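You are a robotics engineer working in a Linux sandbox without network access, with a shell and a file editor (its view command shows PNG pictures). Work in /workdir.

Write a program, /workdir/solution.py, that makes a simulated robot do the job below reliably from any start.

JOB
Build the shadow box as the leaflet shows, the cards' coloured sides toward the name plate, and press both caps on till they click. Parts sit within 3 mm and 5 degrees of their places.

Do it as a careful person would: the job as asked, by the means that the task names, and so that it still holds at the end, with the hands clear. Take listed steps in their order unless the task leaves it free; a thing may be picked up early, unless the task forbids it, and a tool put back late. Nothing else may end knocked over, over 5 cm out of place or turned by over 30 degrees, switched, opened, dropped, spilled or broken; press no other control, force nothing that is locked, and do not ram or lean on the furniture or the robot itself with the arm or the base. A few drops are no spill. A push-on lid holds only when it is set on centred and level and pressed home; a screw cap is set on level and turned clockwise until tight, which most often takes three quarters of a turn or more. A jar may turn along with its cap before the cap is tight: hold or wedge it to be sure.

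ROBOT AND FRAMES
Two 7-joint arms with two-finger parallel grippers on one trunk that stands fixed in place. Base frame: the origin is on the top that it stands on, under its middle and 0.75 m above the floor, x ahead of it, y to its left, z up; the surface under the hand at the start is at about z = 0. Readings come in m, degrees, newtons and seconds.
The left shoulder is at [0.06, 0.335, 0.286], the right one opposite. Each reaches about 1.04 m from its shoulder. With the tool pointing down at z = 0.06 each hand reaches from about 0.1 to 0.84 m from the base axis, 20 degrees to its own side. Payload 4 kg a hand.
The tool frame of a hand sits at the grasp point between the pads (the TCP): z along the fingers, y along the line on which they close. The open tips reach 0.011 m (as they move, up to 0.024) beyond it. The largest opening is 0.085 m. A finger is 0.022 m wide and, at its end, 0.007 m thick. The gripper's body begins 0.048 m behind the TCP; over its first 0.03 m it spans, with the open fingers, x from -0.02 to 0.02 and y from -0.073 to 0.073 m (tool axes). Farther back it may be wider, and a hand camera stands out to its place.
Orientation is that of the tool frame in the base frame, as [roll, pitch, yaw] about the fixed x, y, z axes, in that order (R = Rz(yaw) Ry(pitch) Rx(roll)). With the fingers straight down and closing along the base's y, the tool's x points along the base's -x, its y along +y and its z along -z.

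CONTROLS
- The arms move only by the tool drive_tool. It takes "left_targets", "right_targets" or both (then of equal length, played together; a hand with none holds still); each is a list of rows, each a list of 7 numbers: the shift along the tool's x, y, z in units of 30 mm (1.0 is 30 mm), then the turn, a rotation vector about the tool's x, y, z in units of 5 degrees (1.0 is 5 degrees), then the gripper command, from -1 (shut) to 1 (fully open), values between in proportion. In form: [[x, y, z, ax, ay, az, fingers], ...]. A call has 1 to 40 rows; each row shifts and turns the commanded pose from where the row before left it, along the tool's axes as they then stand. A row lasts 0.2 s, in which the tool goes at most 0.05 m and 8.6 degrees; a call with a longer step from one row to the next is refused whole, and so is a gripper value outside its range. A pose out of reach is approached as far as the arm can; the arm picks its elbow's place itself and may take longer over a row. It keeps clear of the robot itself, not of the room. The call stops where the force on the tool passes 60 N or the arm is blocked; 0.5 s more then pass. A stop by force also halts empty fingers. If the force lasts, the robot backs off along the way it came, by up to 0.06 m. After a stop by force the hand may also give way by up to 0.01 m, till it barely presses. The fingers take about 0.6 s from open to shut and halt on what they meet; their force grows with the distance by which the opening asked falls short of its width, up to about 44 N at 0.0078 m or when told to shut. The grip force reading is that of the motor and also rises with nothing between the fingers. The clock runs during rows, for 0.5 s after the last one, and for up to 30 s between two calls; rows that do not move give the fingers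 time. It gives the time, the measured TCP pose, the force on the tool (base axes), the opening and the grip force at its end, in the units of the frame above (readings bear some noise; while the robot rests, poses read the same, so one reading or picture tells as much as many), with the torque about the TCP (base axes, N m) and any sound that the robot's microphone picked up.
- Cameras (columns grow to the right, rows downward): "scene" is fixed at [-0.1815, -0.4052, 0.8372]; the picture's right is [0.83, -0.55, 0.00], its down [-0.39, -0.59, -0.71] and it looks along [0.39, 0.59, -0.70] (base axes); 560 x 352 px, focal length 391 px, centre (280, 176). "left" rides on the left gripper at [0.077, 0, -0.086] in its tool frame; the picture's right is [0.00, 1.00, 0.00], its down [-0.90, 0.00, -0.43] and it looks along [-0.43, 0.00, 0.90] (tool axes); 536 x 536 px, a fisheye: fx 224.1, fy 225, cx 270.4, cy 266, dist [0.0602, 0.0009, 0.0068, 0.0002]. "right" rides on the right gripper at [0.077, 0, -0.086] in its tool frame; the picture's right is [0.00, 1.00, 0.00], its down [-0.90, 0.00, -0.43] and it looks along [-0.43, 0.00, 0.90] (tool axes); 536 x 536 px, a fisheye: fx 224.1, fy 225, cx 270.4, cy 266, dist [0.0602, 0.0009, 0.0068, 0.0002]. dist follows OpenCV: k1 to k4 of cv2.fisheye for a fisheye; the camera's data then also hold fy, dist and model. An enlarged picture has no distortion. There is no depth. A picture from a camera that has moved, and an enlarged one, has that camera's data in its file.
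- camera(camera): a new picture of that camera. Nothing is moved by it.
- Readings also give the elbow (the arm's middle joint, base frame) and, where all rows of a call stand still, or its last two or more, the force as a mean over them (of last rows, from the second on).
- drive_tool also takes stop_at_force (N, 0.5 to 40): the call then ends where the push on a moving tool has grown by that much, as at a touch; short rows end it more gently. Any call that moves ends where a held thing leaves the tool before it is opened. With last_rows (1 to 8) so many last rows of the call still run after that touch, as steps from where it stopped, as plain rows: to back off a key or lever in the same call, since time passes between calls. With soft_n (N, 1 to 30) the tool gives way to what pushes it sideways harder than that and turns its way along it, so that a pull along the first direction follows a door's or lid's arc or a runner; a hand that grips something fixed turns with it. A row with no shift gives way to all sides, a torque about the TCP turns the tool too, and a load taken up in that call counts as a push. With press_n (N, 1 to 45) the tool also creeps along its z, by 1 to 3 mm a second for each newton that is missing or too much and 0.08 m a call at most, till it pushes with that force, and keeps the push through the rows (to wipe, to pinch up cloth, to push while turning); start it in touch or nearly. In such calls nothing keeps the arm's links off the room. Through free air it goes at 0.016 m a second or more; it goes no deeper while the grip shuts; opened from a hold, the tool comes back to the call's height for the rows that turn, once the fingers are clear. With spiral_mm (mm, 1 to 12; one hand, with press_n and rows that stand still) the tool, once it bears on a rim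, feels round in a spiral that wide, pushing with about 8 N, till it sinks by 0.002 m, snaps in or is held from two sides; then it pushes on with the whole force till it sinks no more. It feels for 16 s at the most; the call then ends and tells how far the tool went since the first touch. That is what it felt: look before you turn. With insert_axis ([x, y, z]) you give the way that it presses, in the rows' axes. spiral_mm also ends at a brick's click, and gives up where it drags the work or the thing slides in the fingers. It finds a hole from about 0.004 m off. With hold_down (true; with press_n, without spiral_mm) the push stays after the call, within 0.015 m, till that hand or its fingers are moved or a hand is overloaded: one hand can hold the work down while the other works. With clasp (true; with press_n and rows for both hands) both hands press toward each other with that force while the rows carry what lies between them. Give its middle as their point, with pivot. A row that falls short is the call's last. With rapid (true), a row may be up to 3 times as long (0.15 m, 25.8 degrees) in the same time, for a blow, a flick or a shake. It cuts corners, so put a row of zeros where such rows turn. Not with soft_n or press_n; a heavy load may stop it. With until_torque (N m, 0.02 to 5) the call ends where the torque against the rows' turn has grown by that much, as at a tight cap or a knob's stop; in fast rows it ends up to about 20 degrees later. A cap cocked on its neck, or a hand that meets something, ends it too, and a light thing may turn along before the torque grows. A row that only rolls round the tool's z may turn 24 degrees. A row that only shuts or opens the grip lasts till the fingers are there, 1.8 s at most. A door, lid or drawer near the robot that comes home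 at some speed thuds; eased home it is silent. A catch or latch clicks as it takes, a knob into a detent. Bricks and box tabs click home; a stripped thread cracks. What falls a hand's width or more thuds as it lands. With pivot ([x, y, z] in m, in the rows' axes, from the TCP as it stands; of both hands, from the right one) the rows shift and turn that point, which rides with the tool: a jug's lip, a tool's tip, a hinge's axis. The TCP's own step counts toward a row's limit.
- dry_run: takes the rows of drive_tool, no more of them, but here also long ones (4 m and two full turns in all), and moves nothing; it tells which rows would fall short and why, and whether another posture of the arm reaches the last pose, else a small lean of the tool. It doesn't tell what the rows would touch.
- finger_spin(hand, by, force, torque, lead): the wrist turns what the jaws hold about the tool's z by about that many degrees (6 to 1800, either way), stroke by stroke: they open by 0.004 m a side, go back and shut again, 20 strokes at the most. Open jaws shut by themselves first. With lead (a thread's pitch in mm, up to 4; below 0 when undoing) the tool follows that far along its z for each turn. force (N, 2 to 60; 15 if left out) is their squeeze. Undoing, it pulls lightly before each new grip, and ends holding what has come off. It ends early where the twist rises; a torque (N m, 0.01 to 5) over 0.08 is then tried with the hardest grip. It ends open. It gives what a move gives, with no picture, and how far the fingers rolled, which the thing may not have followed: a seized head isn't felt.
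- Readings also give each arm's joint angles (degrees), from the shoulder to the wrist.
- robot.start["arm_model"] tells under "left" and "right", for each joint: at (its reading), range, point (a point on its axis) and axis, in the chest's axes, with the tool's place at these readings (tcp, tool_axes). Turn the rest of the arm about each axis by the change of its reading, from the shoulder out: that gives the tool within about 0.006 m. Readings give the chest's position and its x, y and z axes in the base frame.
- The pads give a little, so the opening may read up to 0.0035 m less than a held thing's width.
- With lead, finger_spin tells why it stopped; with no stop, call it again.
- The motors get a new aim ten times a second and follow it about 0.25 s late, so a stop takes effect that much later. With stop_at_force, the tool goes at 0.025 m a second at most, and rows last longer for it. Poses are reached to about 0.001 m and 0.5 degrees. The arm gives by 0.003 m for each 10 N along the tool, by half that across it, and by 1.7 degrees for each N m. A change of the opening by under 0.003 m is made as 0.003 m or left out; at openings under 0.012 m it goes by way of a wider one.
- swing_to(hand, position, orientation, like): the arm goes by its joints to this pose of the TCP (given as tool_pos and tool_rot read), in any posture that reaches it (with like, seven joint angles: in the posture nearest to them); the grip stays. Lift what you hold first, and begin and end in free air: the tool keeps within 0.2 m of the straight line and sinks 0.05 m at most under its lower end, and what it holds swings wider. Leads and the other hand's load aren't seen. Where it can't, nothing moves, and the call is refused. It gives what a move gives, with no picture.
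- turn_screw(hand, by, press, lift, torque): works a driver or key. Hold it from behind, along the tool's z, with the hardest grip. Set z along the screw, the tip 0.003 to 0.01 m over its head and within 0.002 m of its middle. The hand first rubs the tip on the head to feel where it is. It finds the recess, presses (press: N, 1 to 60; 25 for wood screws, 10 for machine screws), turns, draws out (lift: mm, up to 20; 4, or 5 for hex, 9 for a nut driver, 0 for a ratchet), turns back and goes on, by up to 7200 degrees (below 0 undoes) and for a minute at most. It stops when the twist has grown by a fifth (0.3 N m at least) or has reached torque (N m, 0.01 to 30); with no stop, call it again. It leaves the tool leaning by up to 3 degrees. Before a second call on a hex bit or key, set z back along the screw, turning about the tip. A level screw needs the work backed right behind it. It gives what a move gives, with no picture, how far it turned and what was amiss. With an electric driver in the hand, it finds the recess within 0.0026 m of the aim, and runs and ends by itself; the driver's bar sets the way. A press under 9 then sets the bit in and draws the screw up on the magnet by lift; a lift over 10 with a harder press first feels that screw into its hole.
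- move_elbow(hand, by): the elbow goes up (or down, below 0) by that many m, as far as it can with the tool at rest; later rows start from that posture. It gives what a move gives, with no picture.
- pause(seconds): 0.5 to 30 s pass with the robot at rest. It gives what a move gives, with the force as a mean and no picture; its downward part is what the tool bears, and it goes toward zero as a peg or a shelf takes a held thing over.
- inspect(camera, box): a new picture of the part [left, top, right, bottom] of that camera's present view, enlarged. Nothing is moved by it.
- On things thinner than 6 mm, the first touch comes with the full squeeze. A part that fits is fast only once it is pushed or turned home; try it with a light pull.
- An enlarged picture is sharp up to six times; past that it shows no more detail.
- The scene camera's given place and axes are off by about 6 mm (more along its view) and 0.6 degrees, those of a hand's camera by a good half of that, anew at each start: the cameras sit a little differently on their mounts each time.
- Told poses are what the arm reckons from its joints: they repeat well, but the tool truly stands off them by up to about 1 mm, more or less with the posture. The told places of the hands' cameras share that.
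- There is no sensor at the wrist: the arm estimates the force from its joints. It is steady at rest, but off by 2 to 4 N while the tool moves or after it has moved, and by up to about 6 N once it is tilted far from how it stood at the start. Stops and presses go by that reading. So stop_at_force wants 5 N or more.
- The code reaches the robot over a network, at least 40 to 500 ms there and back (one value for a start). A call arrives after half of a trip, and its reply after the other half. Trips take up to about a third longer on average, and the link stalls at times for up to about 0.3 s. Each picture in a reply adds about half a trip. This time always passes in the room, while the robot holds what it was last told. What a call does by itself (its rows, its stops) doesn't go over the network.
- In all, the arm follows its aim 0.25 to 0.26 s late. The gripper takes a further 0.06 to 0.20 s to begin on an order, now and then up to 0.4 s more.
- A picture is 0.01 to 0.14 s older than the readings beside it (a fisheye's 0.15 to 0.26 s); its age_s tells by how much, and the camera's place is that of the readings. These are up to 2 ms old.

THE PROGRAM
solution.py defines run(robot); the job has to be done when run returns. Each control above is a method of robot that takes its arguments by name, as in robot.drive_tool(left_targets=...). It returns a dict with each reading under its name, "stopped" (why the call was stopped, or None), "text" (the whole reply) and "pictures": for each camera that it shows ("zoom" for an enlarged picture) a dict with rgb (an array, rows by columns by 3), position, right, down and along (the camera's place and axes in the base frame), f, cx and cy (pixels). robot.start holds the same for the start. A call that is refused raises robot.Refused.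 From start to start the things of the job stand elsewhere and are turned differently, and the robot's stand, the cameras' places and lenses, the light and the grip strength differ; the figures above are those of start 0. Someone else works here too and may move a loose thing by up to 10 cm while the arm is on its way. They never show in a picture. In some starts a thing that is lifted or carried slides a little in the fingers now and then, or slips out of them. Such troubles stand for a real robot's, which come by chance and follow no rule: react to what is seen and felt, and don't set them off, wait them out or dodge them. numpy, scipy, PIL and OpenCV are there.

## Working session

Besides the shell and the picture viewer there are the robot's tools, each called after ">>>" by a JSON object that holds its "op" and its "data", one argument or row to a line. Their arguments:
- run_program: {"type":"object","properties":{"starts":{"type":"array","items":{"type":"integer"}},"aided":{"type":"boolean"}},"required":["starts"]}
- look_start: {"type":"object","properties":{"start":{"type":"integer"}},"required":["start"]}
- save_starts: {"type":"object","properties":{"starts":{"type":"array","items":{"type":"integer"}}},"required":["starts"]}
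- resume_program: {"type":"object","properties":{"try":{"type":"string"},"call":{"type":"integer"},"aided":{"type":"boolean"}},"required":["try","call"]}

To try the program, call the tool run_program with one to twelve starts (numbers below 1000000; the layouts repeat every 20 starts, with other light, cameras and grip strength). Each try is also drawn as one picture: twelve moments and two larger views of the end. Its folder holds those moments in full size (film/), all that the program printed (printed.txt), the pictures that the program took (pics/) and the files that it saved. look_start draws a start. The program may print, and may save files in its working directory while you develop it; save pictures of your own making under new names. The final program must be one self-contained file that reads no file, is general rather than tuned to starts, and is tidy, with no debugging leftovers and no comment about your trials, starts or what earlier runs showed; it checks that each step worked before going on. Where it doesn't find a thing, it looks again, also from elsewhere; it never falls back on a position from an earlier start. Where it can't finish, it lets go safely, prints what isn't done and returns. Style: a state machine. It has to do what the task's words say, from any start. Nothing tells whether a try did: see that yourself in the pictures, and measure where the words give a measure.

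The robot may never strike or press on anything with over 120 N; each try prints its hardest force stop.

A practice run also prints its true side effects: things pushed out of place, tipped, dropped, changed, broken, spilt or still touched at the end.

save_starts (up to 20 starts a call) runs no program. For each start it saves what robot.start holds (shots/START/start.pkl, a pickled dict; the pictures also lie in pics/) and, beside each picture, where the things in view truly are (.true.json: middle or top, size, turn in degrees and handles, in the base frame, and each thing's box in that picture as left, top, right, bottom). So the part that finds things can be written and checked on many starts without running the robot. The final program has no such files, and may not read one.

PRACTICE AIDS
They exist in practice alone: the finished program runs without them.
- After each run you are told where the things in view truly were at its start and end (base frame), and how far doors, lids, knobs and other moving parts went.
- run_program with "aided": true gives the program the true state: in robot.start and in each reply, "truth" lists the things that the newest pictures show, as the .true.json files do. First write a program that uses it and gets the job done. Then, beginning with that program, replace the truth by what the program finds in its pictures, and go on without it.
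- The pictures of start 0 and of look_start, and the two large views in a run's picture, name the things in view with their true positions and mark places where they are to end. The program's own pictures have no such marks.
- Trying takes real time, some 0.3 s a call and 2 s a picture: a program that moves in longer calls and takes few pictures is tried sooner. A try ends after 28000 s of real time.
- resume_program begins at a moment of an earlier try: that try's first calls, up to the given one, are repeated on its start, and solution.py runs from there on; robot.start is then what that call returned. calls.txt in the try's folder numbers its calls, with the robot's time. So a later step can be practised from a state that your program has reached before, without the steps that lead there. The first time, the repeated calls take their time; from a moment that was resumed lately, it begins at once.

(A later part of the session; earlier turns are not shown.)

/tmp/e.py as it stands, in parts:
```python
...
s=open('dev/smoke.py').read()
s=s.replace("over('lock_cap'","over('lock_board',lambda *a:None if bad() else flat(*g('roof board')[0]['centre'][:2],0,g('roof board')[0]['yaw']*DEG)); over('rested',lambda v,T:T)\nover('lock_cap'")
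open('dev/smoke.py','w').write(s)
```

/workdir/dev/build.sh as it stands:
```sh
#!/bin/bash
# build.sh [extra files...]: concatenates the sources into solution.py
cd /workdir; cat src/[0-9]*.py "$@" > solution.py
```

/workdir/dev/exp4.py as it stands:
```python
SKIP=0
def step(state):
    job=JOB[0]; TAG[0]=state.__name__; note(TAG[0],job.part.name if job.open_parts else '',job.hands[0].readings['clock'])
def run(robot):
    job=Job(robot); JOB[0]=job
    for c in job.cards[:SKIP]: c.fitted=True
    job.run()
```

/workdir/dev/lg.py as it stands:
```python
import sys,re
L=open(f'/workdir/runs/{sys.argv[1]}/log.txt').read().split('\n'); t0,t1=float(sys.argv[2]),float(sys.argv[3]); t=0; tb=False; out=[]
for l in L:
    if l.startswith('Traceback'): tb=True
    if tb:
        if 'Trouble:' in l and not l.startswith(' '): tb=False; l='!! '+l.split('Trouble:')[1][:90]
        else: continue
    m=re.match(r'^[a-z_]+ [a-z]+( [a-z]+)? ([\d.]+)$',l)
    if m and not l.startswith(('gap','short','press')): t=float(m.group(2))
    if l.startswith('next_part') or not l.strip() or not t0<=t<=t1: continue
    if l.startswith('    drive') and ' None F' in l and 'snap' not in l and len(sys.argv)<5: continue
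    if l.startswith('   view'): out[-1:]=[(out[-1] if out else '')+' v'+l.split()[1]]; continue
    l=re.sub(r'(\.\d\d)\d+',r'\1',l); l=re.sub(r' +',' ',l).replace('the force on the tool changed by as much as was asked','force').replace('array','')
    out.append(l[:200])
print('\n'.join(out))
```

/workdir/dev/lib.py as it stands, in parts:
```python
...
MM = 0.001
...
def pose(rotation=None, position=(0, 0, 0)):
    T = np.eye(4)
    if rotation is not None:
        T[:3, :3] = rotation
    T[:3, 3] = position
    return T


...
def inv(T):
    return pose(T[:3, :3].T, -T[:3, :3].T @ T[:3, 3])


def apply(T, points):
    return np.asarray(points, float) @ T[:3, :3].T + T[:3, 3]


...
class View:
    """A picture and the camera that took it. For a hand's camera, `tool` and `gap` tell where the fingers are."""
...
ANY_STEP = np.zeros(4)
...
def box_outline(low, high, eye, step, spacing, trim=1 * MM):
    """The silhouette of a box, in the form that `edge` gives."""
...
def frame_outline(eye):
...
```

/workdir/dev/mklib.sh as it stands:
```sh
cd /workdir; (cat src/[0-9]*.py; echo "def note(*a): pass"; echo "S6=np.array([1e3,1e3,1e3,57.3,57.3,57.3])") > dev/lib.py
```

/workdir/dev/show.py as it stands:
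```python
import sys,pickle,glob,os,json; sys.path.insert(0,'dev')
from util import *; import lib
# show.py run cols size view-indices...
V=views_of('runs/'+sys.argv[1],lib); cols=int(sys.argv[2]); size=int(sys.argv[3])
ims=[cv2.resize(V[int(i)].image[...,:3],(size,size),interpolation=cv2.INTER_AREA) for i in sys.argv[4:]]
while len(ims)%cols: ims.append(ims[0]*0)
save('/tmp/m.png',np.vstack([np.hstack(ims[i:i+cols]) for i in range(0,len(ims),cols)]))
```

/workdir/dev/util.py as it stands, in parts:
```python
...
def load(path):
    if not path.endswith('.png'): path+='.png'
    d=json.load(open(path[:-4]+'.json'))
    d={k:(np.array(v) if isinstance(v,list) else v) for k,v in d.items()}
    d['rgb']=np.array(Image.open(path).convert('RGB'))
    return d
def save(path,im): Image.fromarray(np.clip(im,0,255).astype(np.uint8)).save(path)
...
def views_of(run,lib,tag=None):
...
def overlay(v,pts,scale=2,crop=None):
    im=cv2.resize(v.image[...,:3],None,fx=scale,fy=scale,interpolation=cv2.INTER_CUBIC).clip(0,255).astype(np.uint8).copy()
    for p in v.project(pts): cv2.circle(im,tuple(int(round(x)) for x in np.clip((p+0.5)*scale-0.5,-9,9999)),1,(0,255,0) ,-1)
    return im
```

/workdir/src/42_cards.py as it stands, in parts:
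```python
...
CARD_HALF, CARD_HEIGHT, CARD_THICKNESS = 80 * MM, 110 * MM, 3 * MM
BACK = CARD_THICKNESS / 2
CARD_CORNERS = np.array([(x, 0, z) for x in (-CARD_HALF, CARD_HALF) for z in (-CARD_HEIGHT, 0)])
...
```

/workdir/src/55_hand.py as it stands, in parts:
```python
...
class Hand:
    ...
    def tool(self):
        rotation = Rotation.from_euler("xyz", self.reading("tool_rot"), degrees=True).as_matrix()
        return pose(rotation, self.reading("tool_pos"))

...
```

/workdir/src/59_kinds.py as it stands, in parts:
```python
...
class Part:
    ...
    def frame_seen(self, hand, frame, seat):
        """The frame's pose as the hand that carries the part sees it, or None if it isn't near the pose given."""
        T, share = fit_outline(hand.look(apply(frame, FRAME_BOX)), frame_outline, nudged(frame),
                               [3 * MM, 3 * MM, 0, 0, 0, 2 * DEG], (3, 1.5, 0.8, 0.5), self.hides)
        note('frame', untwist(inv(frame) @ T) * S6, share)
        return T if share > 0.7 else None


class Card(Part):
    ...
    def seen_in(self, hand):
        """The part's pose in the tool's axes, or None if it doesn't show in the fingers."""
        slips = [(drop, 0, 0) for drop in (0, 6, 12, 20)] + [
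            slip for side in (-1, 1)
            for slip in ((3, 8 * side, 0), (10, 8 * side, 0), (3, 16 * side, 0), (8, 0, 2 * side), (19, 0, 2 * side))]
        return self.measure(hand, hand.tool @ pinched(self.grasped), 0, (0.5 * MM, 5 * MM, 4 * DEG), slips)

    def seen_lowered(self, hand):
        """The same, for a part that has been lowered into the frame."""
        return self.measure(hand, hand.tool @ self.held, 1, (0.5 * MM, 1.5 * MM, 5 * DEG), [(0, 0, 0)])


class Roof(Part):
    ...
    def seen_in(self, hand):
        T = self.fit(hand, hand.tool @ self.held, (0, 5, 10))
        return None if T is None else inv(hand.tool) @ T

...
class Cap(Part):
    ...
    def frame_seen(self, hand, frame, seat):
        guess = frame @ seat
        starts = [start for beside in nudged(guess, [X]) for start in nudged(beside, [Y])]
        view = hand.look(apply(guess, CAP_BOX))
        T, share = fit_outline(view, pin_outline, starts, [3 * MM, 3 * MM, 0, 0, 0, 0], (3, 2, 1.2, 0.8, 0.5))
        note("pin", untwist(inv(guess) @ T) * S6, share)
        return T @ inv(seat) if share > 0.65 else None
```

View /tmp/m.png

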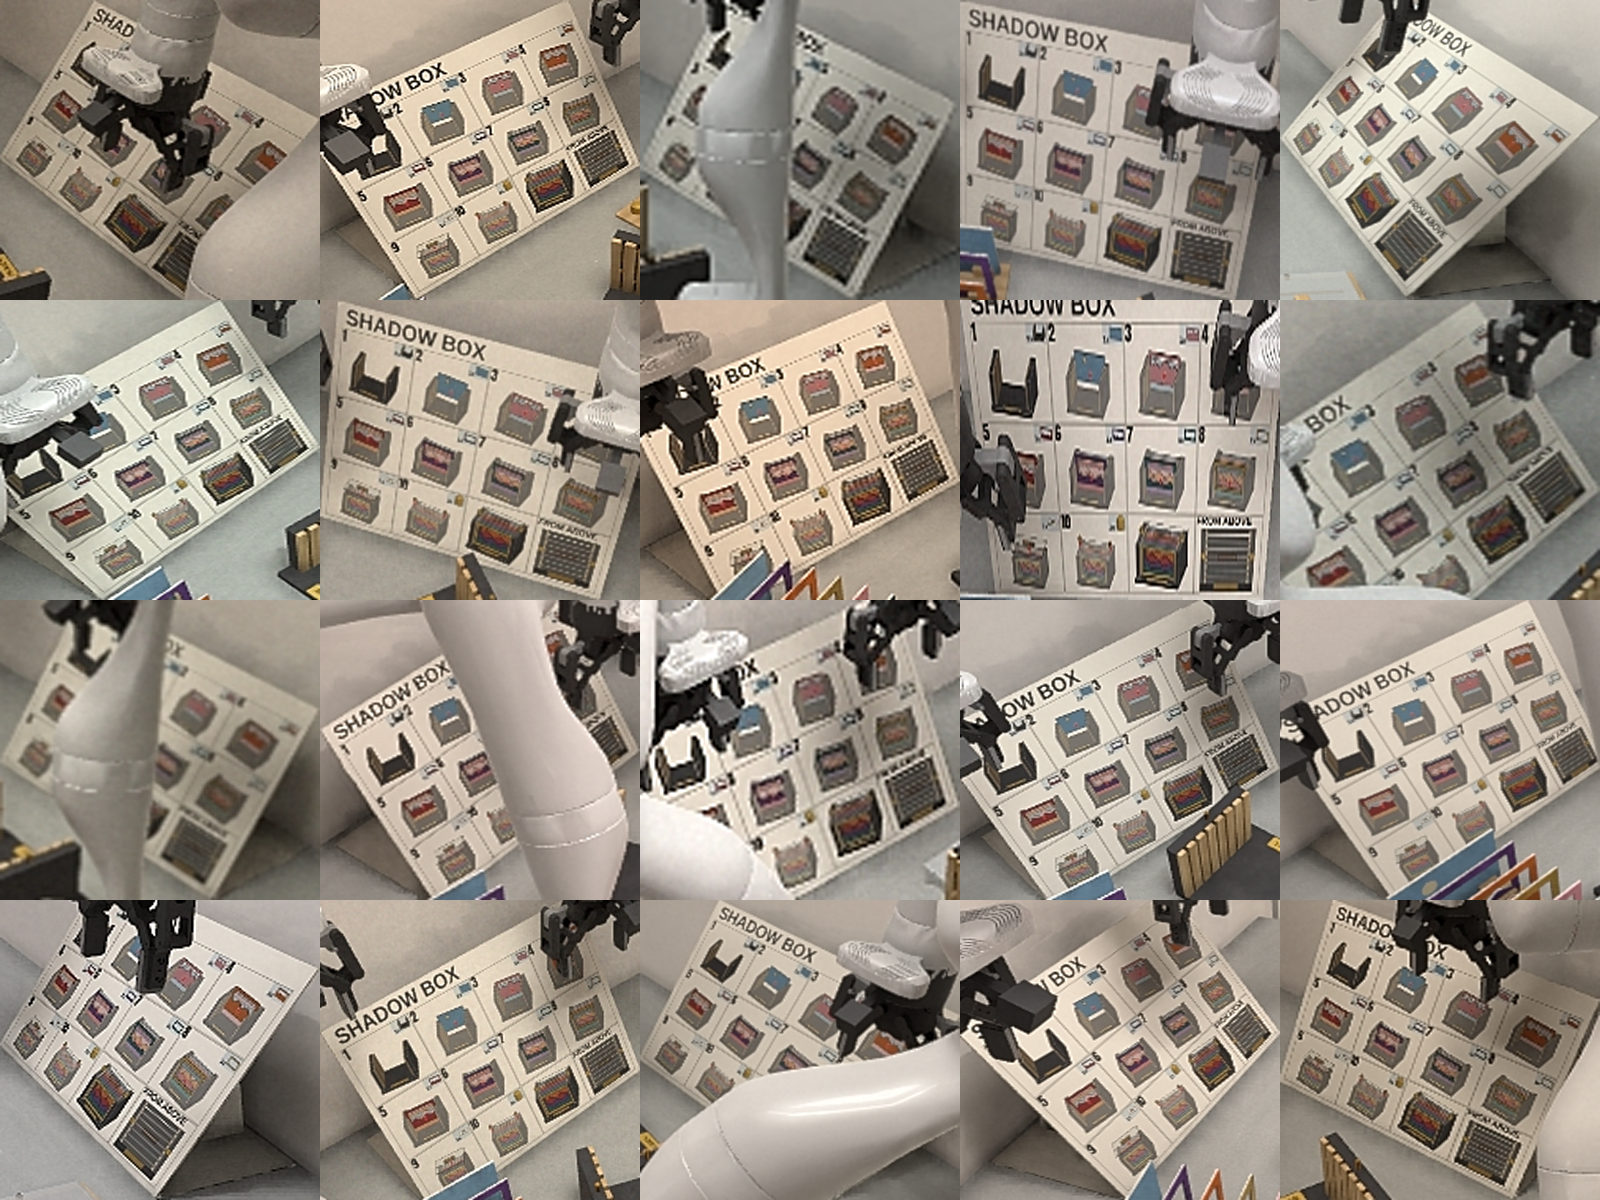

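```bash
cd /workdir; cat > dev/pics.py <<'E'
import sys,glob,os; sys.path.insert(0,'dev')
from util import *
def by_call(run):
    calls=[int(l.split()[0]) for l in open(f'runs/{run}/calls.txt') if l.split()[3] in('inspect','camera')]
    fs=[f for f in sorted(glob.glob(f'runs/{run}/pics/*.png')) if not os.path.basename(f).startswith('000_')]
    assert len(fs)==len(calls),(len(fs),len(calls))
    return dict(zip(calls,fs))
if __name__=='__main__':
    cols,size=int(sys.argv[2]),int(sys.argv[3]); F=by_call(sys.argv[1])
    ims=[cv2.resize(load(F[int(i)])['rgb'],(size,size),interpolation=cv2.INTER_AREA) for i in sys.argv[4:]]
    while len(ims)%cols: ims.append(ims[0]*0)
    save('/tmp/m.png',np.vstack([np.hstack(ims[i:i+cols]) for i in range(0,len(ims),cols)]))
E
rm /tmp/m.png; python dev/pics.py 026_start133 4 380 153 161 167 172 178 183 189 197
```

```text
(no output)
```

View /tmp/m.png

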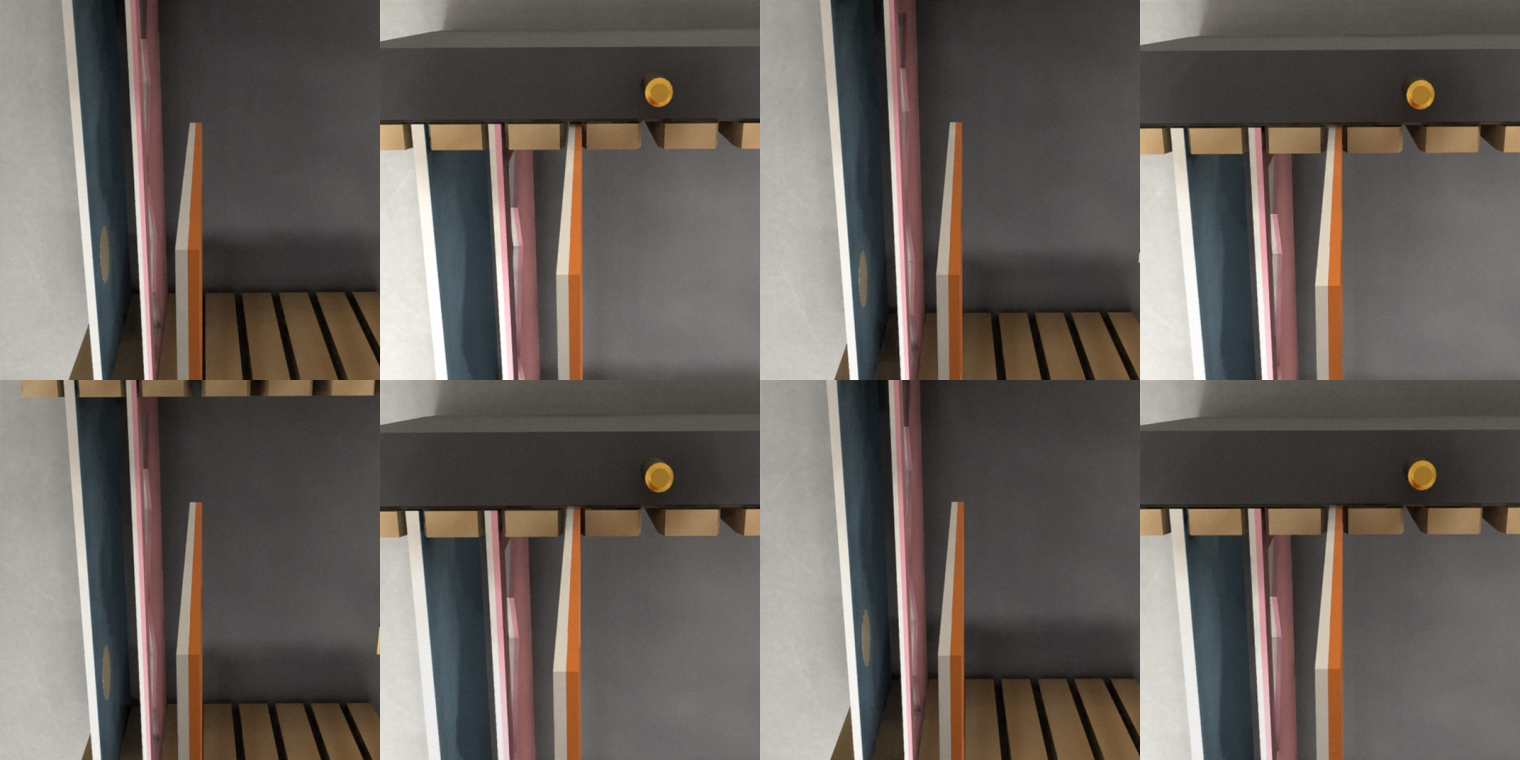

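```bash
cd /workdir; dev/build.sh dev/debug.py dev/exp4.py; rm /tmp/m.png; python dev/pics.py 026_start133 3 500 206 228 240; grep -v "pause\|dry" runs/026_start144/calls.txt | awk '$2>470 && $2<600' | tr '\n' ';' | cut -c1-1500
```

```text
243 471.9 s drive_tool;245 473.7 s inspect;246 475.5 s drive_tool;247 478.2 s drive_tool;248 480.4 s drive_tool;249 481.9 s drive_tool;250 483.6 s drive_tool;251 486.5 s drive_tool;253 488.3 s inspect;255 490.5 s inspect;256 493.9 s drive_tool;257 495.4 s drive_tool;258 497.5 s drive_tool;260 499.3 s inspect;261 504.2 s drive_tool;262 506.1 s drive_tool;263 507.7 s drive_tool;264 510.0 s drive_tool;266 511.9 s inspect;267 514.4 s drive_tool;268 524.2 s swing_to;270 526.7 s drive_tool;272 528.9 s drive_tool;274 530.8 s inspect;275 532.6 s drive_tool;276 535.4 s drive_tool;277 537.5 s drive_tool;278 539.0 s drive_tool;279 540.8 s drive_tool;280 542.2 s drive_tool;281 544.2 s drive_tool;282 545.9 s drive_tool;284 548.6 s drive_tool;286 550.4 s inspect;288 553.3 s drive_tool;290 555.2 s inspect;292 557.7 s drive_tool;294 559.5 s camera;296 563.1 s inspect;297 570.1 s swing_to;298 575.5 s swing_to;300 577.4 s drive_tool;302 579.2 s inspect;304 581.8 s drive_tool;306 583.6 s inspect;307 585.5 s drive_tool;308 592.0 s swing_to;310 594.6 s drive_tool;312 596.5 s camera;
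```

View /tmp/m.png

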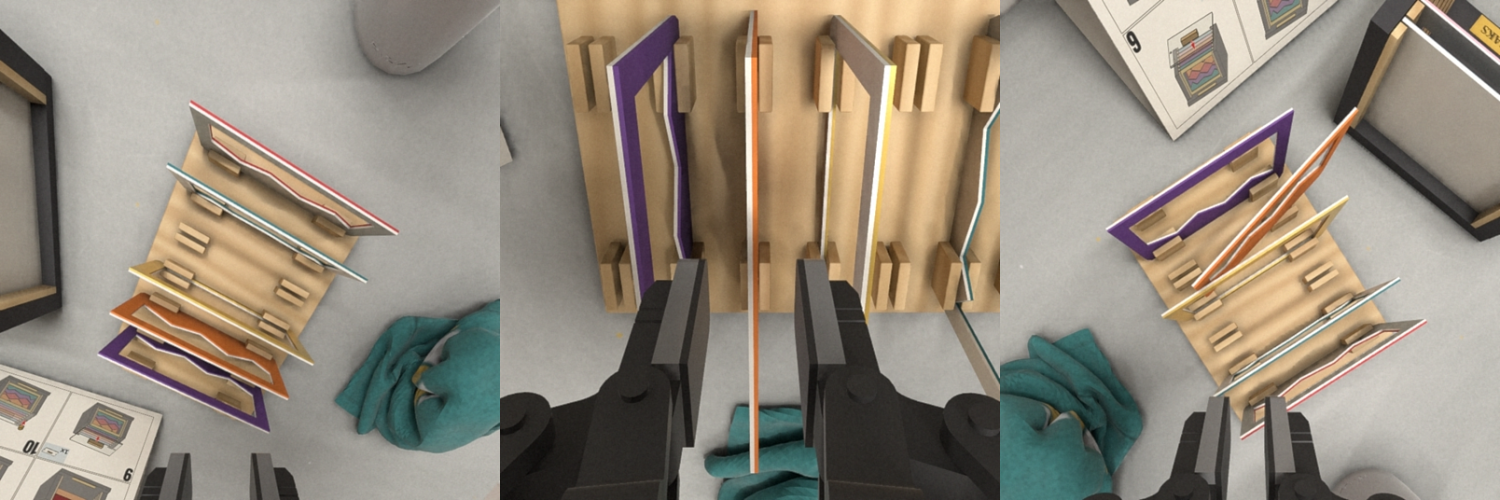

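>>> {"op": "run_program", "data": {
  "starts": [133,144]
}}

```text
start 133: the program ran to its end; ended at 721 s after 477 calls; force stops 0; side effects: none; picture: runs/027_start133/film.png
truly, at the start (base frame, m): shadow box frame middle [0.315, 0.001, 0.071], turned 11.0 degrees; blue sky card middle [0.432, 0.254, 0.063], turned -97.0 degrees; pink ridge card middle [0.289, 0.272, 0.063], turned -97.0 degrees; orange ridge card middle [0.361, 0.263, 0.063], turned -97.0 degrees; red ridge card middle [0.218, 0.281, 0.063], turned -97.0 degrees; purple ridge card middle [0.396, 0.258, 0.063], turned -97.0 degrees; teal ridge card middle [0.254, 0.277, 0.063], turned -97.0 degrees; gold window card middle [0.325, 0.267, 0.063], turned -97.0 degrees; frosted roof middle [0.328, -0.271, 0.028], turned -109.0 degrees; gold pin cap middle [0.253, -0.179, 0.018], turned 164.0 degrees; gold pin cap middle [0.228, -0.21, 0.018], turned -124.0 degrees; card stand middle [0.325, 0.267, 0.015], turned -97.0 degrees; shadow box leaflet middle [0.581, 0.03, 0.133], turned -90.0 degrees; roof board middle [0.304, -0.263, 0.008], turned -109.0 degrees; teal t-shirt middle [0.325, 0.531, 0.032], its own corners (two of the hem, then the upper outer ends) [[0.404, 0.535, 0.001], [0.332, 0.527, 0.001], [0.276, 0.629, 0.001], [0.38, 0.454, 0.001]], the middle of its top edge [0.241, 0.554, 0.005], 20% lying open
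truly, at the end (base frame, m): shadow box frame middle [0.316, 0.002, 0.071], turned 11.0 degrees; blue sky card middle [0.302, 0.069, 0.071], turned 11.0 degrees; pink ridge card middle [0.306, 0.05, 0.071], turned 11.0 degrees; orange ridge card middle [0.31, 0.032, 0.071], turned 12.0 degrees; red ridge card middle [0.313, 0.013, 0.071], turned 11.0 degrees; purple ridge card middle [0.317, -0.006, 0.071], turned 11.0 degrees; teal ridge card middle [0.321, -0.024, 0.071], turned 11.0 degrees; gold window card middle [0.325, -0.043, 0.071], turned 11.0 degrees; frosted roof middle [0.313, 0.014, 0.139], turned -169.0 degrees; gold pin cap middle [0.226, -0.004, 0.144], turned 165.0 degrees; gold pin cap middle [0.401, 0.031, 0.143], turned -120.0 degrees; shadow box leaflet middle [0.581, 0.03, 0.133], turned -90.0 degrees; card stand middle [0.325, 0.268, 0.015], turned -97.0 degrees
teal card: the left hand was stopped: stopped in row 1 (left hand): the held thing left the tool; the commanded pose is now the measured one
second cap: it isn't where it was
The shadow box is built, and both caps have clicked.

start 144: the program ran to its end; ended at 1468 s after 655 calls; force stops 1, the hardest at 60 N; side effects: none; picture: runs/027_start144/film.png
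truly, at the start (base frame, m): shadow box frame middle [0.195, -0.021, 0.071], turned -145.0 degrees; blue sky card middle [0.436, 0.27, 0.063], turned -84.0 degrees; pink ridge card middle [0.293, 0.255, 0.063], turned -84.0 degrees; orange ridge card middle [0.365, 0.263, 0.063], turned -84.0 degrees; red ridge card middle [0.221, 0.248, 0.063], turned -84.0 degrees; purple ridge card middle [0.401, 0.266, 0.063], turned -84.0 degrees; teal ridge card middle [0.257, 0.252, 0.063], turned -84.0 degrees; gold window card middle [0.329, 0.259, 0.063], turned -84.0 degrees; frosted roof middle [0.368, -0.281, 0.028], turned -96.0 degrees; gold pin cap middle [0.26, -0.24, 0.018], turned -96.0 degrees; gold pin cap middle [0.263, -0.336, 0.018], turned -1.0 degrees; card stand middle [0.329, 0.259, 0.015], turned -84.0 degrees; shadow box leaflet middle [0.599, -0.029, 0.133], turned -89.0 degrees; roof board middle [0.343, -0.279, 0.008], turned -96.0 degrees; teal t-shirt middle [0.325, 0.531, 0.032], its own corners (two of the hem, then the upper outer ends) [[0.404, 0.535, 0.001], [0.332, 0.527, 0.001], [0.276, 0.629, 0.001], [0.38, 0.454, 0.001]], the middle of its top edge [0.241, 0.554, 0.005], 20% lying open
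truly, at the end (base frame, m): shadow box frame middle [0.193, -0.02, 0.071], turned -144.0 degrees; blue sky card middle [0.234, -0.075, 0.071], turned -144.0 degrees; pink ridge card middle [0.222, -0.06, 0.071], turned -144.0 degrees; orange ridge card middle [0.212, -0.045, 0.071], turned -144.0 degrees; red ridge card middle [0.2, -0.029, 0.071], turned -144.0 degrees; purple ridge card middle [0.189, -0.014, 0.071], turned -144.0 degrees; teal ridge card middle [0.178, 0.001, 0.071], turned -144.0 degrees; gold window card middle [0.166, 0.017, 0.071], turned -144.0 degrees; frosted roof middle [0.2, -0.028, 0.139], turned 36.0 degrees; gold pin cap middle [0.272, 0.023, 0.143], turned -83.0 degrees; gold pin cap middle [0.105, -0.205, 0.009], turned -67.0 degrees; roof board middle [0.343, -0.279, 0.008], turned -96.0 degrees
first cap: the left hand was stopped: stopped in row 6 (left hand): the held thing left the tool; the commanded pose is now the measured one
second cap: the left hand was stopped: fell short
second cap: the left hand was stopped: fell short
second cap: the left hand was stopped: fell short
second cap: the left hand was stopped: fell short
second cap: the left hand was stopped: fell short
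second cap: the left hand was stopped: fell short
second cap: the left hand was stopped: fell short
second cap: the left hand was stopped: fell short
second cap: the left hand was stopped: fell short
Not fitted: second cap
```

```bash
cd /workdir; grep -n "stopped in\|fell short" runs/027_start144/log.txt | grep -v "as much as" | cut -c1-230 | head -12; python dev/lg.py 027_start144 0 2000 | grep -A200 "^pick first cap" | grep -v "^ search\|cap shares" | cut -c1-170 | head -75
```

```text
289:    drive left {} stopped in row 6 (left hand): the held thing left the tool; the commanded pose is now the  F [ 1.3 -1.   0. ] gap 0.0 err [149.94 -57.89  54.15  -1.52   0.39   4.14] thud
298:<run_path>.Trouble: the left hand was stopped: stopped in row 6 (left hand): the held thing left the tool; the commanded pose is now the measured one
350:    drive left {} fell short F [ 3.4  3.9 35.3] gap 0.0268 err [ -9.38   3.84 -15.49  -0.08   3.5   -0.46] 
362:<run_path>.Trouble: the left hand was stopped: fell short
365:    drive left {} fell short F [ 0.1 -2.2 -2. ] gap 0.0268 err [22.45 -5.31  6.1  -0.12 -3.4   0.44] 
379:    drive right {} stopped in row 8 (right hand): the force on the tool passed its limit at 60 N (the reading F [-1.5 -0.9  2.9] gap 0.0273 err [-4.28 -0.69 -3.45  0.16 -0.6  -0.28] 
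384:    drive left {} fell short F [ 3.   4.6 34.5] gap 0.0268 err [ -9.34   3.33 -14.88  -0.03   3.6   -0.4 ] 
396:<run_path>.Trouble: the left hand was stopped: fell short
399:    drive left {} fell short F [-0.4 -1.1 -1. ] gap 0.0268 err [22.46 -4.95  5.02 -0.12 -3.3   0.45] 
419:    drive left {} fell short F [ 2.1  2.8 33.4] gap 0.0268 err [ -9.68   3.77 -14.06   0.02   3.4   -0.59] 
431:<run_path>.Trouble: the left hand was stopped: fell short
434:    drive left {} fell short F [ 0.7 -0.5 -2.2] gap 0.0268 err [22.73 -5.35  4.59 -0.19 -3.2   0.61] 
pick first cap 729.4 v66
cap [-0.14 1.27 -0.45 0.41 -0.31 0. ] 0.83
gap 0.01
carry first cap 746.4
 drive left {} stopped in row 6 (left hand): the held thing left the tool; the commanded pose is now the F [ 1.3 -1. 0. ] gap 0.0 err [149.94 -57.89 54.15 -1.52 0.39 4.14
!! the left hand was stopped: stopped in row 6 (left hand): the held thing left the tool; th
look_again first cap 748.4
find_caps first cap 752.2 v67
board 0.97 [ 343.15 -279.19 -1.38 -0. -0. -95.22] v68
 lock_cap [ 258.56 -240.97 8. -0. -0. -95.22] v69
 lock_cap [ 96.14 -210.06 9. 54.47 88.5 88.5 ]
caps [([ 258.56, -240.97, 8. , -0. , -0. , -95.22]), ([ 96.14, -210.06, 9. , 54.47, 88.5 , 88.5 ])]
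reach first cap 785.9
 make_plans 6 [('left', ([ 0. , 0. , 25.92, -0. , 0. , 0. ]), 11, 0, 0.04, 0.0)]
pick first cap 815.0 v70
cap [-0.89 1. -0.05 -0.01 -0.17 -0. ] 0.84
gap 0.01
carry first cap 829.6
line_up first cap 832.4 v71
pin [-0.88 0.18 0. 0. 0. 0. ] 0.83 v72
cap [-0.04 0.28 -0.14 -0.03 -0.17 0. ] 0.94
set_cap first cap 837.9
short -0.73
let_go first cap 846.1
check_seat first cap 851.2 v73
cap [ 0.12 -0.11 0.91 -0.03 -0.17 -0. ] 0.87
press_cap first cap 852.6 v74
cap [ 0.3 -0.31 1.47 -0.13 -0.13 0. ] 0.94
 drive left {'stop_at_force': 6} stopped in row 7 (left hand): force; the c F [ 0.2 -1.7 2.4] gap 0.0 err [ 0.68 0.1 -3.7 -0.1 0.2 -0.1 ] 
 drive left {'press_n': 15} None F [ 0.1 1.3 14.9] gap 0.0 err [ 0.39 -0.41 1.5 0.2 0.2 0. ] snap
pressed [ 0.39 -0.41 1.5 0.2 0.2 0. ]
relieved [-0.45 0.59 5.85 0. 0. 0. ] [ 1.1 -1.1 -1.1]
press 15 snap
reach second cap 868.4
 make_plans 6 [('left', ([ 0. , 17.01, 19.48, -39.04, -39.04, -83.73]), -201, 0, 0.04, 0.0)]
pick second cap 880.6 v75
cap [ 0.74 -0.3 0.36 -1.35 -0.46 0. ] 0.8
 drive left {} fell short F [ 3.4 3.9 35.3] gap 0.02 err [ -9.38 3.84 -15.49 -0.08 3.5 -0.46] 
!! the left hand was stopped: fell short
look_again second cap 886.4
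 drive left {} fell short F [ 0.1 -2.2 -2. ] gap 0.02 err [22.45 -5.31 6.1 -0.12 -3.4 0.44] 
find_caps second cap 889.1 v76
board 0.64 [ 324.62 -277.69 -1.13 -0. -0. -95.33] v77
 lock_cap [ 96.09 -210.36 9. 54.37 88.61 88.61]
caps [([ 96.09, -210.36, 9. , 54.37, 88.61, 88.61])]
reach second cap 921.4
 make_plans 6 [('right', ([ 0. , 17.01, 19.48, -39.04, -39.04, -83.73]), 159, 0.08, 0.04, 0.0)]
 drive right {} stopped in row 8 (right hand): the force on the tool passed its limit at 60 N (the reading F [-1.5 -0.9 2.9] gap 0.02 err [-4.28 -0.69 -3.45 0.16 -0.6 -0.
refused
pick second cap 957.1 v78
cap [ 1.11 -0.35 0.69 -1.46 -0.59 0. ] 0.82
 drive left {} fell short F [ 3. 4.6 34.5] gap 0.02 err [ -9.34 3.33 -14.88 -0.03 3.6 -0.4 ] 
!! the left hand was stopped: fell short
look_again second cap 963.0
 drive left {} fell short F [-0.4 -1.1 -1. ] gap 0.02 err [22.46 -4.95 5.02 -0.12 -3.3 0.45] 
find_caps second cap 965.5 v79
caps [] v80
board 0.65 [ 326.16 -277.08 -2.45 -0. -0. -95.32] v81
 lock_cap [ 96.87 -210.32 9. 54.37 88.61 88.61]
caps [([ 96.87, -210.32, 9. , 54.37, 88.61, 88.61])]
reach second cap 1002.0
 make_plans 6 [('left', ([ 0. , 17.01, 19.48, -39.04, -39.04, -83.73]), -201, 0, 0.04, 0.0)]
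pick second cap 1027.2 v82
cap [ 1.33 -0.18 0.11 -1.41 -0.53 0. ] 0.79
 drive left {} fell short F [ 2.1 2.8 33.4] gap 0.02 err [ -9.68 3.77 -14.06 0.02 3.4 -0.59] 
!! the left hand was stopped: fell short
look_again second cap 1033.1
 drive left {} fell short F [ 0.7 -0.5 -2.2] gap 0.02 err [22.73 -5.35 4.59 -0.19 -3.2 0.61] 
find_caps second cap 1035.7 v83
caps [] v84
board 0.66 [ 325.99 -277.76 -3.05 -0. -0. -95.36] v85
 lock_cap [ 97.2 -209.88 9. 54.31 88.67 88.67]
caps [([ 97.2 , -209.88, 9. , 54.31, 88.67, 88.67])]
reach second cap 1074.0
 make_plans 6 [('left', ([ 0. , 17.01, 19.48, -39.04, -39.04, -83.73]), -201, 0, 0.04, 0.0)]
```

```bash
cd /workdir; sh dev/mklib.sh; python dev/show.py 027_start144 3 500 67 76 75; grep -n "limit at 60" -A1 runs/027_start144/log.txt | cut -c1-300 | head -4; python - <<'E'
import sys; sys.path.insert(0,'dev')
from util import *; import lib
V=views_of('runs/027_start144',lib)
for i in (75,78): print(V[i].tool.round(3), V[i].meta['side'])
E
```

```text
379:    drive right {} stopped in row 8 (right hand): the force on the tool passed its limit at 60 N (the reading F [-1.5 -0.9  2.9] gap 0.0273 err [-4.28 -0.69 -3.45  0.16 -0.6  -0.28] 
380-refused
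[[ 0.693  0.446 -0.567  0.114]
 [ 0.35  -0.895 -0.277 -0.201]
 [-0.631 -0.007 -0.776  0.067]
 [ 0.     0.     0.     1.   ]] left
[[ 0.691  0.451 -0.564  0.114]
 [ 0.352 -0.892 -0.282 -0.202]
 [-0.631 -0.004 -0.776  0.067]
 [ 0.     0.     0.     1.   ]] left
```

View /tmp/m.png

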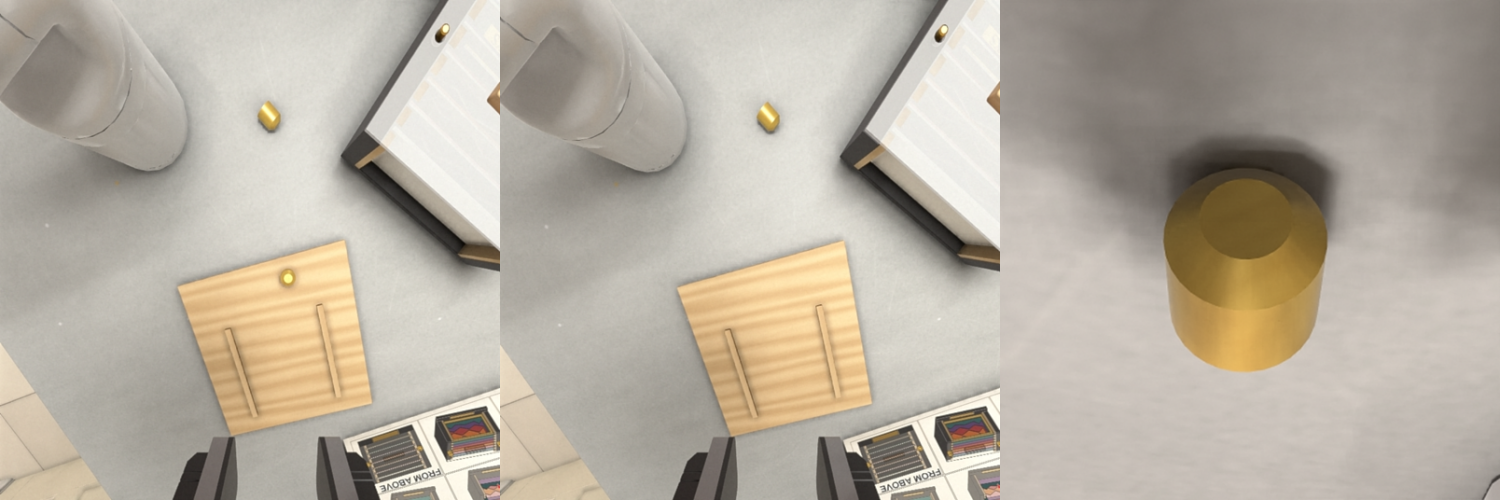

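```bash
cd /workdir; python dev/lg.py 027_start133 195 250 | cut -c1-170; cat > dev/t_133.py <<'E'
import sys,pickle; sys.path.insert(0,'dev')
from util import *; import lib; from lib import *; from pics import by_call
V=views_of('runs/027_start133',lib); F=by_call('026_start133')
ref=[v for v in V if v.meta['by'][1]=='seen_in' and v.meta['job']['part'].get('colour')=='orange'][0]
told=lib.View(load(ref.file)).pose; fix=inv(told)@ref.pose; cam=inv(ref.tool)@ref.pose
def view(c):
    p=load(F[c]); P=lib.View(p).pose@fix; return lib.View(p,P,P@inv(cam),0.003)
class H:
    def __init__(s,v): s.v=v; s.tool=v.tool; s.eye=v.eye
    def look(s,p=None): return s.v
c=Card('orange'); c.grasped=c.held=ref.meta['job']['part']['grasped']; frame=ref.meta['job']['frame']
lib.note=lambda *a: print('   ',*a)
for f,a,b in((151,153,161),(165,167,172),(176,178,183),(187,189,197)):
    print(f); frame=c.frame_seen(H(view(f)),frame,None); h=c.seen_in(H(view(a))); c.held=h
    v=view(b); t=inv(frame@c.seats[0])
    print('    expected corners in slot axes',(apply(t@v.tool@h,CARD_CORNERS[::2])*1e3).ravel(),'eye',apply(t,v.eye)*1e3)
    h2=c.seen_lowered(H(v)); print('    lowered',(apply(t@v.tool@h2,CARD_CORNERS[::2])*1e3).ravel())
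E
python dev/t_133.py
```

```text
reach orange card 195.5
 make_plans 6 [('left', ([28., 0., 1., -0., 0., 0.]), 108, 0, 0.04, np.float64(0.00))]
pick orange card 207.0 v31
card read [ 0. -0.02 0. 0. 0. -0.01] [5.64 5. 0.1 3.29 5. 5. 3.23]
card seen [ 0.62 -0.02 0.13 0. 0.07 -0.01] [ True True]
gap 0.00
carry orange card 217.4
line_up orange card 221.3 v32
frame [ 0.29 -0.05 0. 0. 0. 0.1 ] 0.91 v33
card held [-0.04 -0.1 1.08 0.02 0.78 0.14] 1.0 bottom [-1.44 0.06 0.38]
insert_card orange card 226.2
short -0.04 v34
card held [-0. 0.13 0. 0.01 -0.03 -0.06] 0.96 bottom [0.06 0.1 0.03]
short 0.85
let_go orange card 234.9
check_seat orange card 239.2 v35
card read [0. 0.07 0. 0. 0. 0.27] [5. 5. 0.13 3.24 5. 5. 3.24]
card seen [ 0. 0.07 0.43 -0. 0. 0.27] [ True]
reach red card 240.3
 make_plans 6 [('left', ([-2.65, 0. , -1.62, -0. , 27. , 0. ]), 108, 0, 0.04, np.float64(0.00))]
pick red card 250.0 v36
card read [-0. 0.33 0. 0. 0. -0.06] [6.52 3.47 3.42 0.09 5. 5. 5.22]
card seen [ 0.11 0.33 0.31 0. 0.15 -0.06] [ True True]
gap 0.00
151
    frame [0.32606019 0.33689254 0.         0.         0.         0.18494225] 0.9050279329608939
    card held [-0.04519625 -0.10496408  1.25054663  0.02396617  0.6471381   0.13803138] 1.0 bottom [-1.2119687   0.06252664  0.66787795]
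    expected corners in slot axes [-80.66122801  -0.44645623 -11.90411077  79.3364187   -0.52862118
 -12.76799498] eye [107.35445345  -2.18462749 181.32793283]
    card held [-0.11074923 -0.05394082  0.35647671  0.06738266 -5.91350964 -0.35122343] 0.6410256410256411 bottom [10.2215644  -0.28772654  6.27496846]Traceback (most recent call last):
  File "/workdir/dev/t_133.py", line 17, in <module>
    h2=c.seen_lowered(H(v)); print('    lowered',(apply(t@v.tool@h2,CARD_CORNERS[::2])*1e3).ravel())
                                                        ~~~~~~~~^~~
ValueError: matmul: Input operand 1 does not have enough dimensions (has 0, gufunc core with signature (n?,k),(k,m?)->(n?,m?) requires 1)
```

```bash
cd /workdir; python - <<'E'
s=open('dev/t_133.py').read()
s=s.replace("    h2=c.seen_lowered(H(v)); print('    lowered',(apply(t@v.tool@h2,CARD_CORNERS[::2])*1e3).ravel())","""    h2=c.seen_lowered(H(v))
    T=v.tool@h; E=box_outline((-CARD_HALF,-BACK,-CARD_HEIGHT),(CARD_HALF,BACK,0),apply(inv(T),v.eye),ANY_STEP,4*MM)[:,:3]
    E=np.vstack([E,[(CARD_HALF,y*MM,0) for y in np.arange(-4,4.1,.3)]])
    IM.append(overlay(v,np.vstack([apply(T,E),apply(frame,frame_outline(apply(inv(frame),v.eye))[:,:3])]),1))""")
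s=s.replace("for f,a,b in","IM=[]; np.set_printoptions(precision=2,suppress=True)\nfor f,a,b in")+"save('/tmp/m.png',np.hstack([i[:,150:600] for i in IM])); print(IM[0].shape)\n"
open('dev/t_133.py','w').write(s)
E
python dev/t_133.py
```

```text
151
    frame [0.33 0.34 0.   0.   0.   0.18] 0.9050279329608939
    card held [-0.05 -0.1   1.25  0.02  0.65  0.14] 1.0 bottom [-1.21  0.06  0.67]
    expected corners in slot axes [-80.66  -0.45 -11.9   79.34  -0.53 -12.77] eye [107.35  -2.18 181.33]
    card held [-0.11 -0.05  0.36  0.07 -5.91 -0.35] 0.6410256410256411 bottom [10.22 -0.29  6.27]
165
    frame [-0.08 -0.09  0.    0.    0.    0.01] 0.9019607843137255
    card held [ 0.07 -0.33 -3.56  0.16  0.81  0.12] 0.9038461538461539 bottom [-1.39  0.07 -4.29]
    expected corners in slot axes [-80.36  -0.03 -12.2   79.64  -0.28 -12.13] eye [106.08  -1.35 187.17]
    card held [-0.16  0.28  0.5  -0.24 -9.13 -0.3 ] 0.4678362573099415 bottom [15.52 -0.45 10.1 ]
176
    frame [0.07 0.09 0.   0.   0.   0.  ] 0.8732394366197183
    card held [-0.04 -0.28 -5.05  0.17  0.9   0.08] 0.8987341772151899 bottom [-1.67  0.09 -5.86]
    expected corners in slot axes [-80.19  -0.32 -11.48  79.81  -0.67 -12.13] eye [107.08  -1.65 188.66]
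    card held [ -0.17   0.14   0.54  -0.42 -10.03  -0.18] 0.3076923076923077 bottom [16.97 -0.78 11.21]
187
    frame [-0.27 -0.16  0.    0.    0.   -0.01] 0.9152542372881356
    card held [ 0.02 -0.21 -3.35  0.12  0.81  0.  ] 0.9102564102564102 bottom [-1.44  0.01 -4.08]
    expected corners in slot axes [-79.96   0.03 -12.    80.04  -0.26 -11.04] eye [105.43  -1.   188.19]
    card held [-0.16  0.1   0.49 -0.4  -8.91 -0.16] 0.32903225806451614 bottom [15.17 -0.75  9.83]
(536, 536, 3)
```

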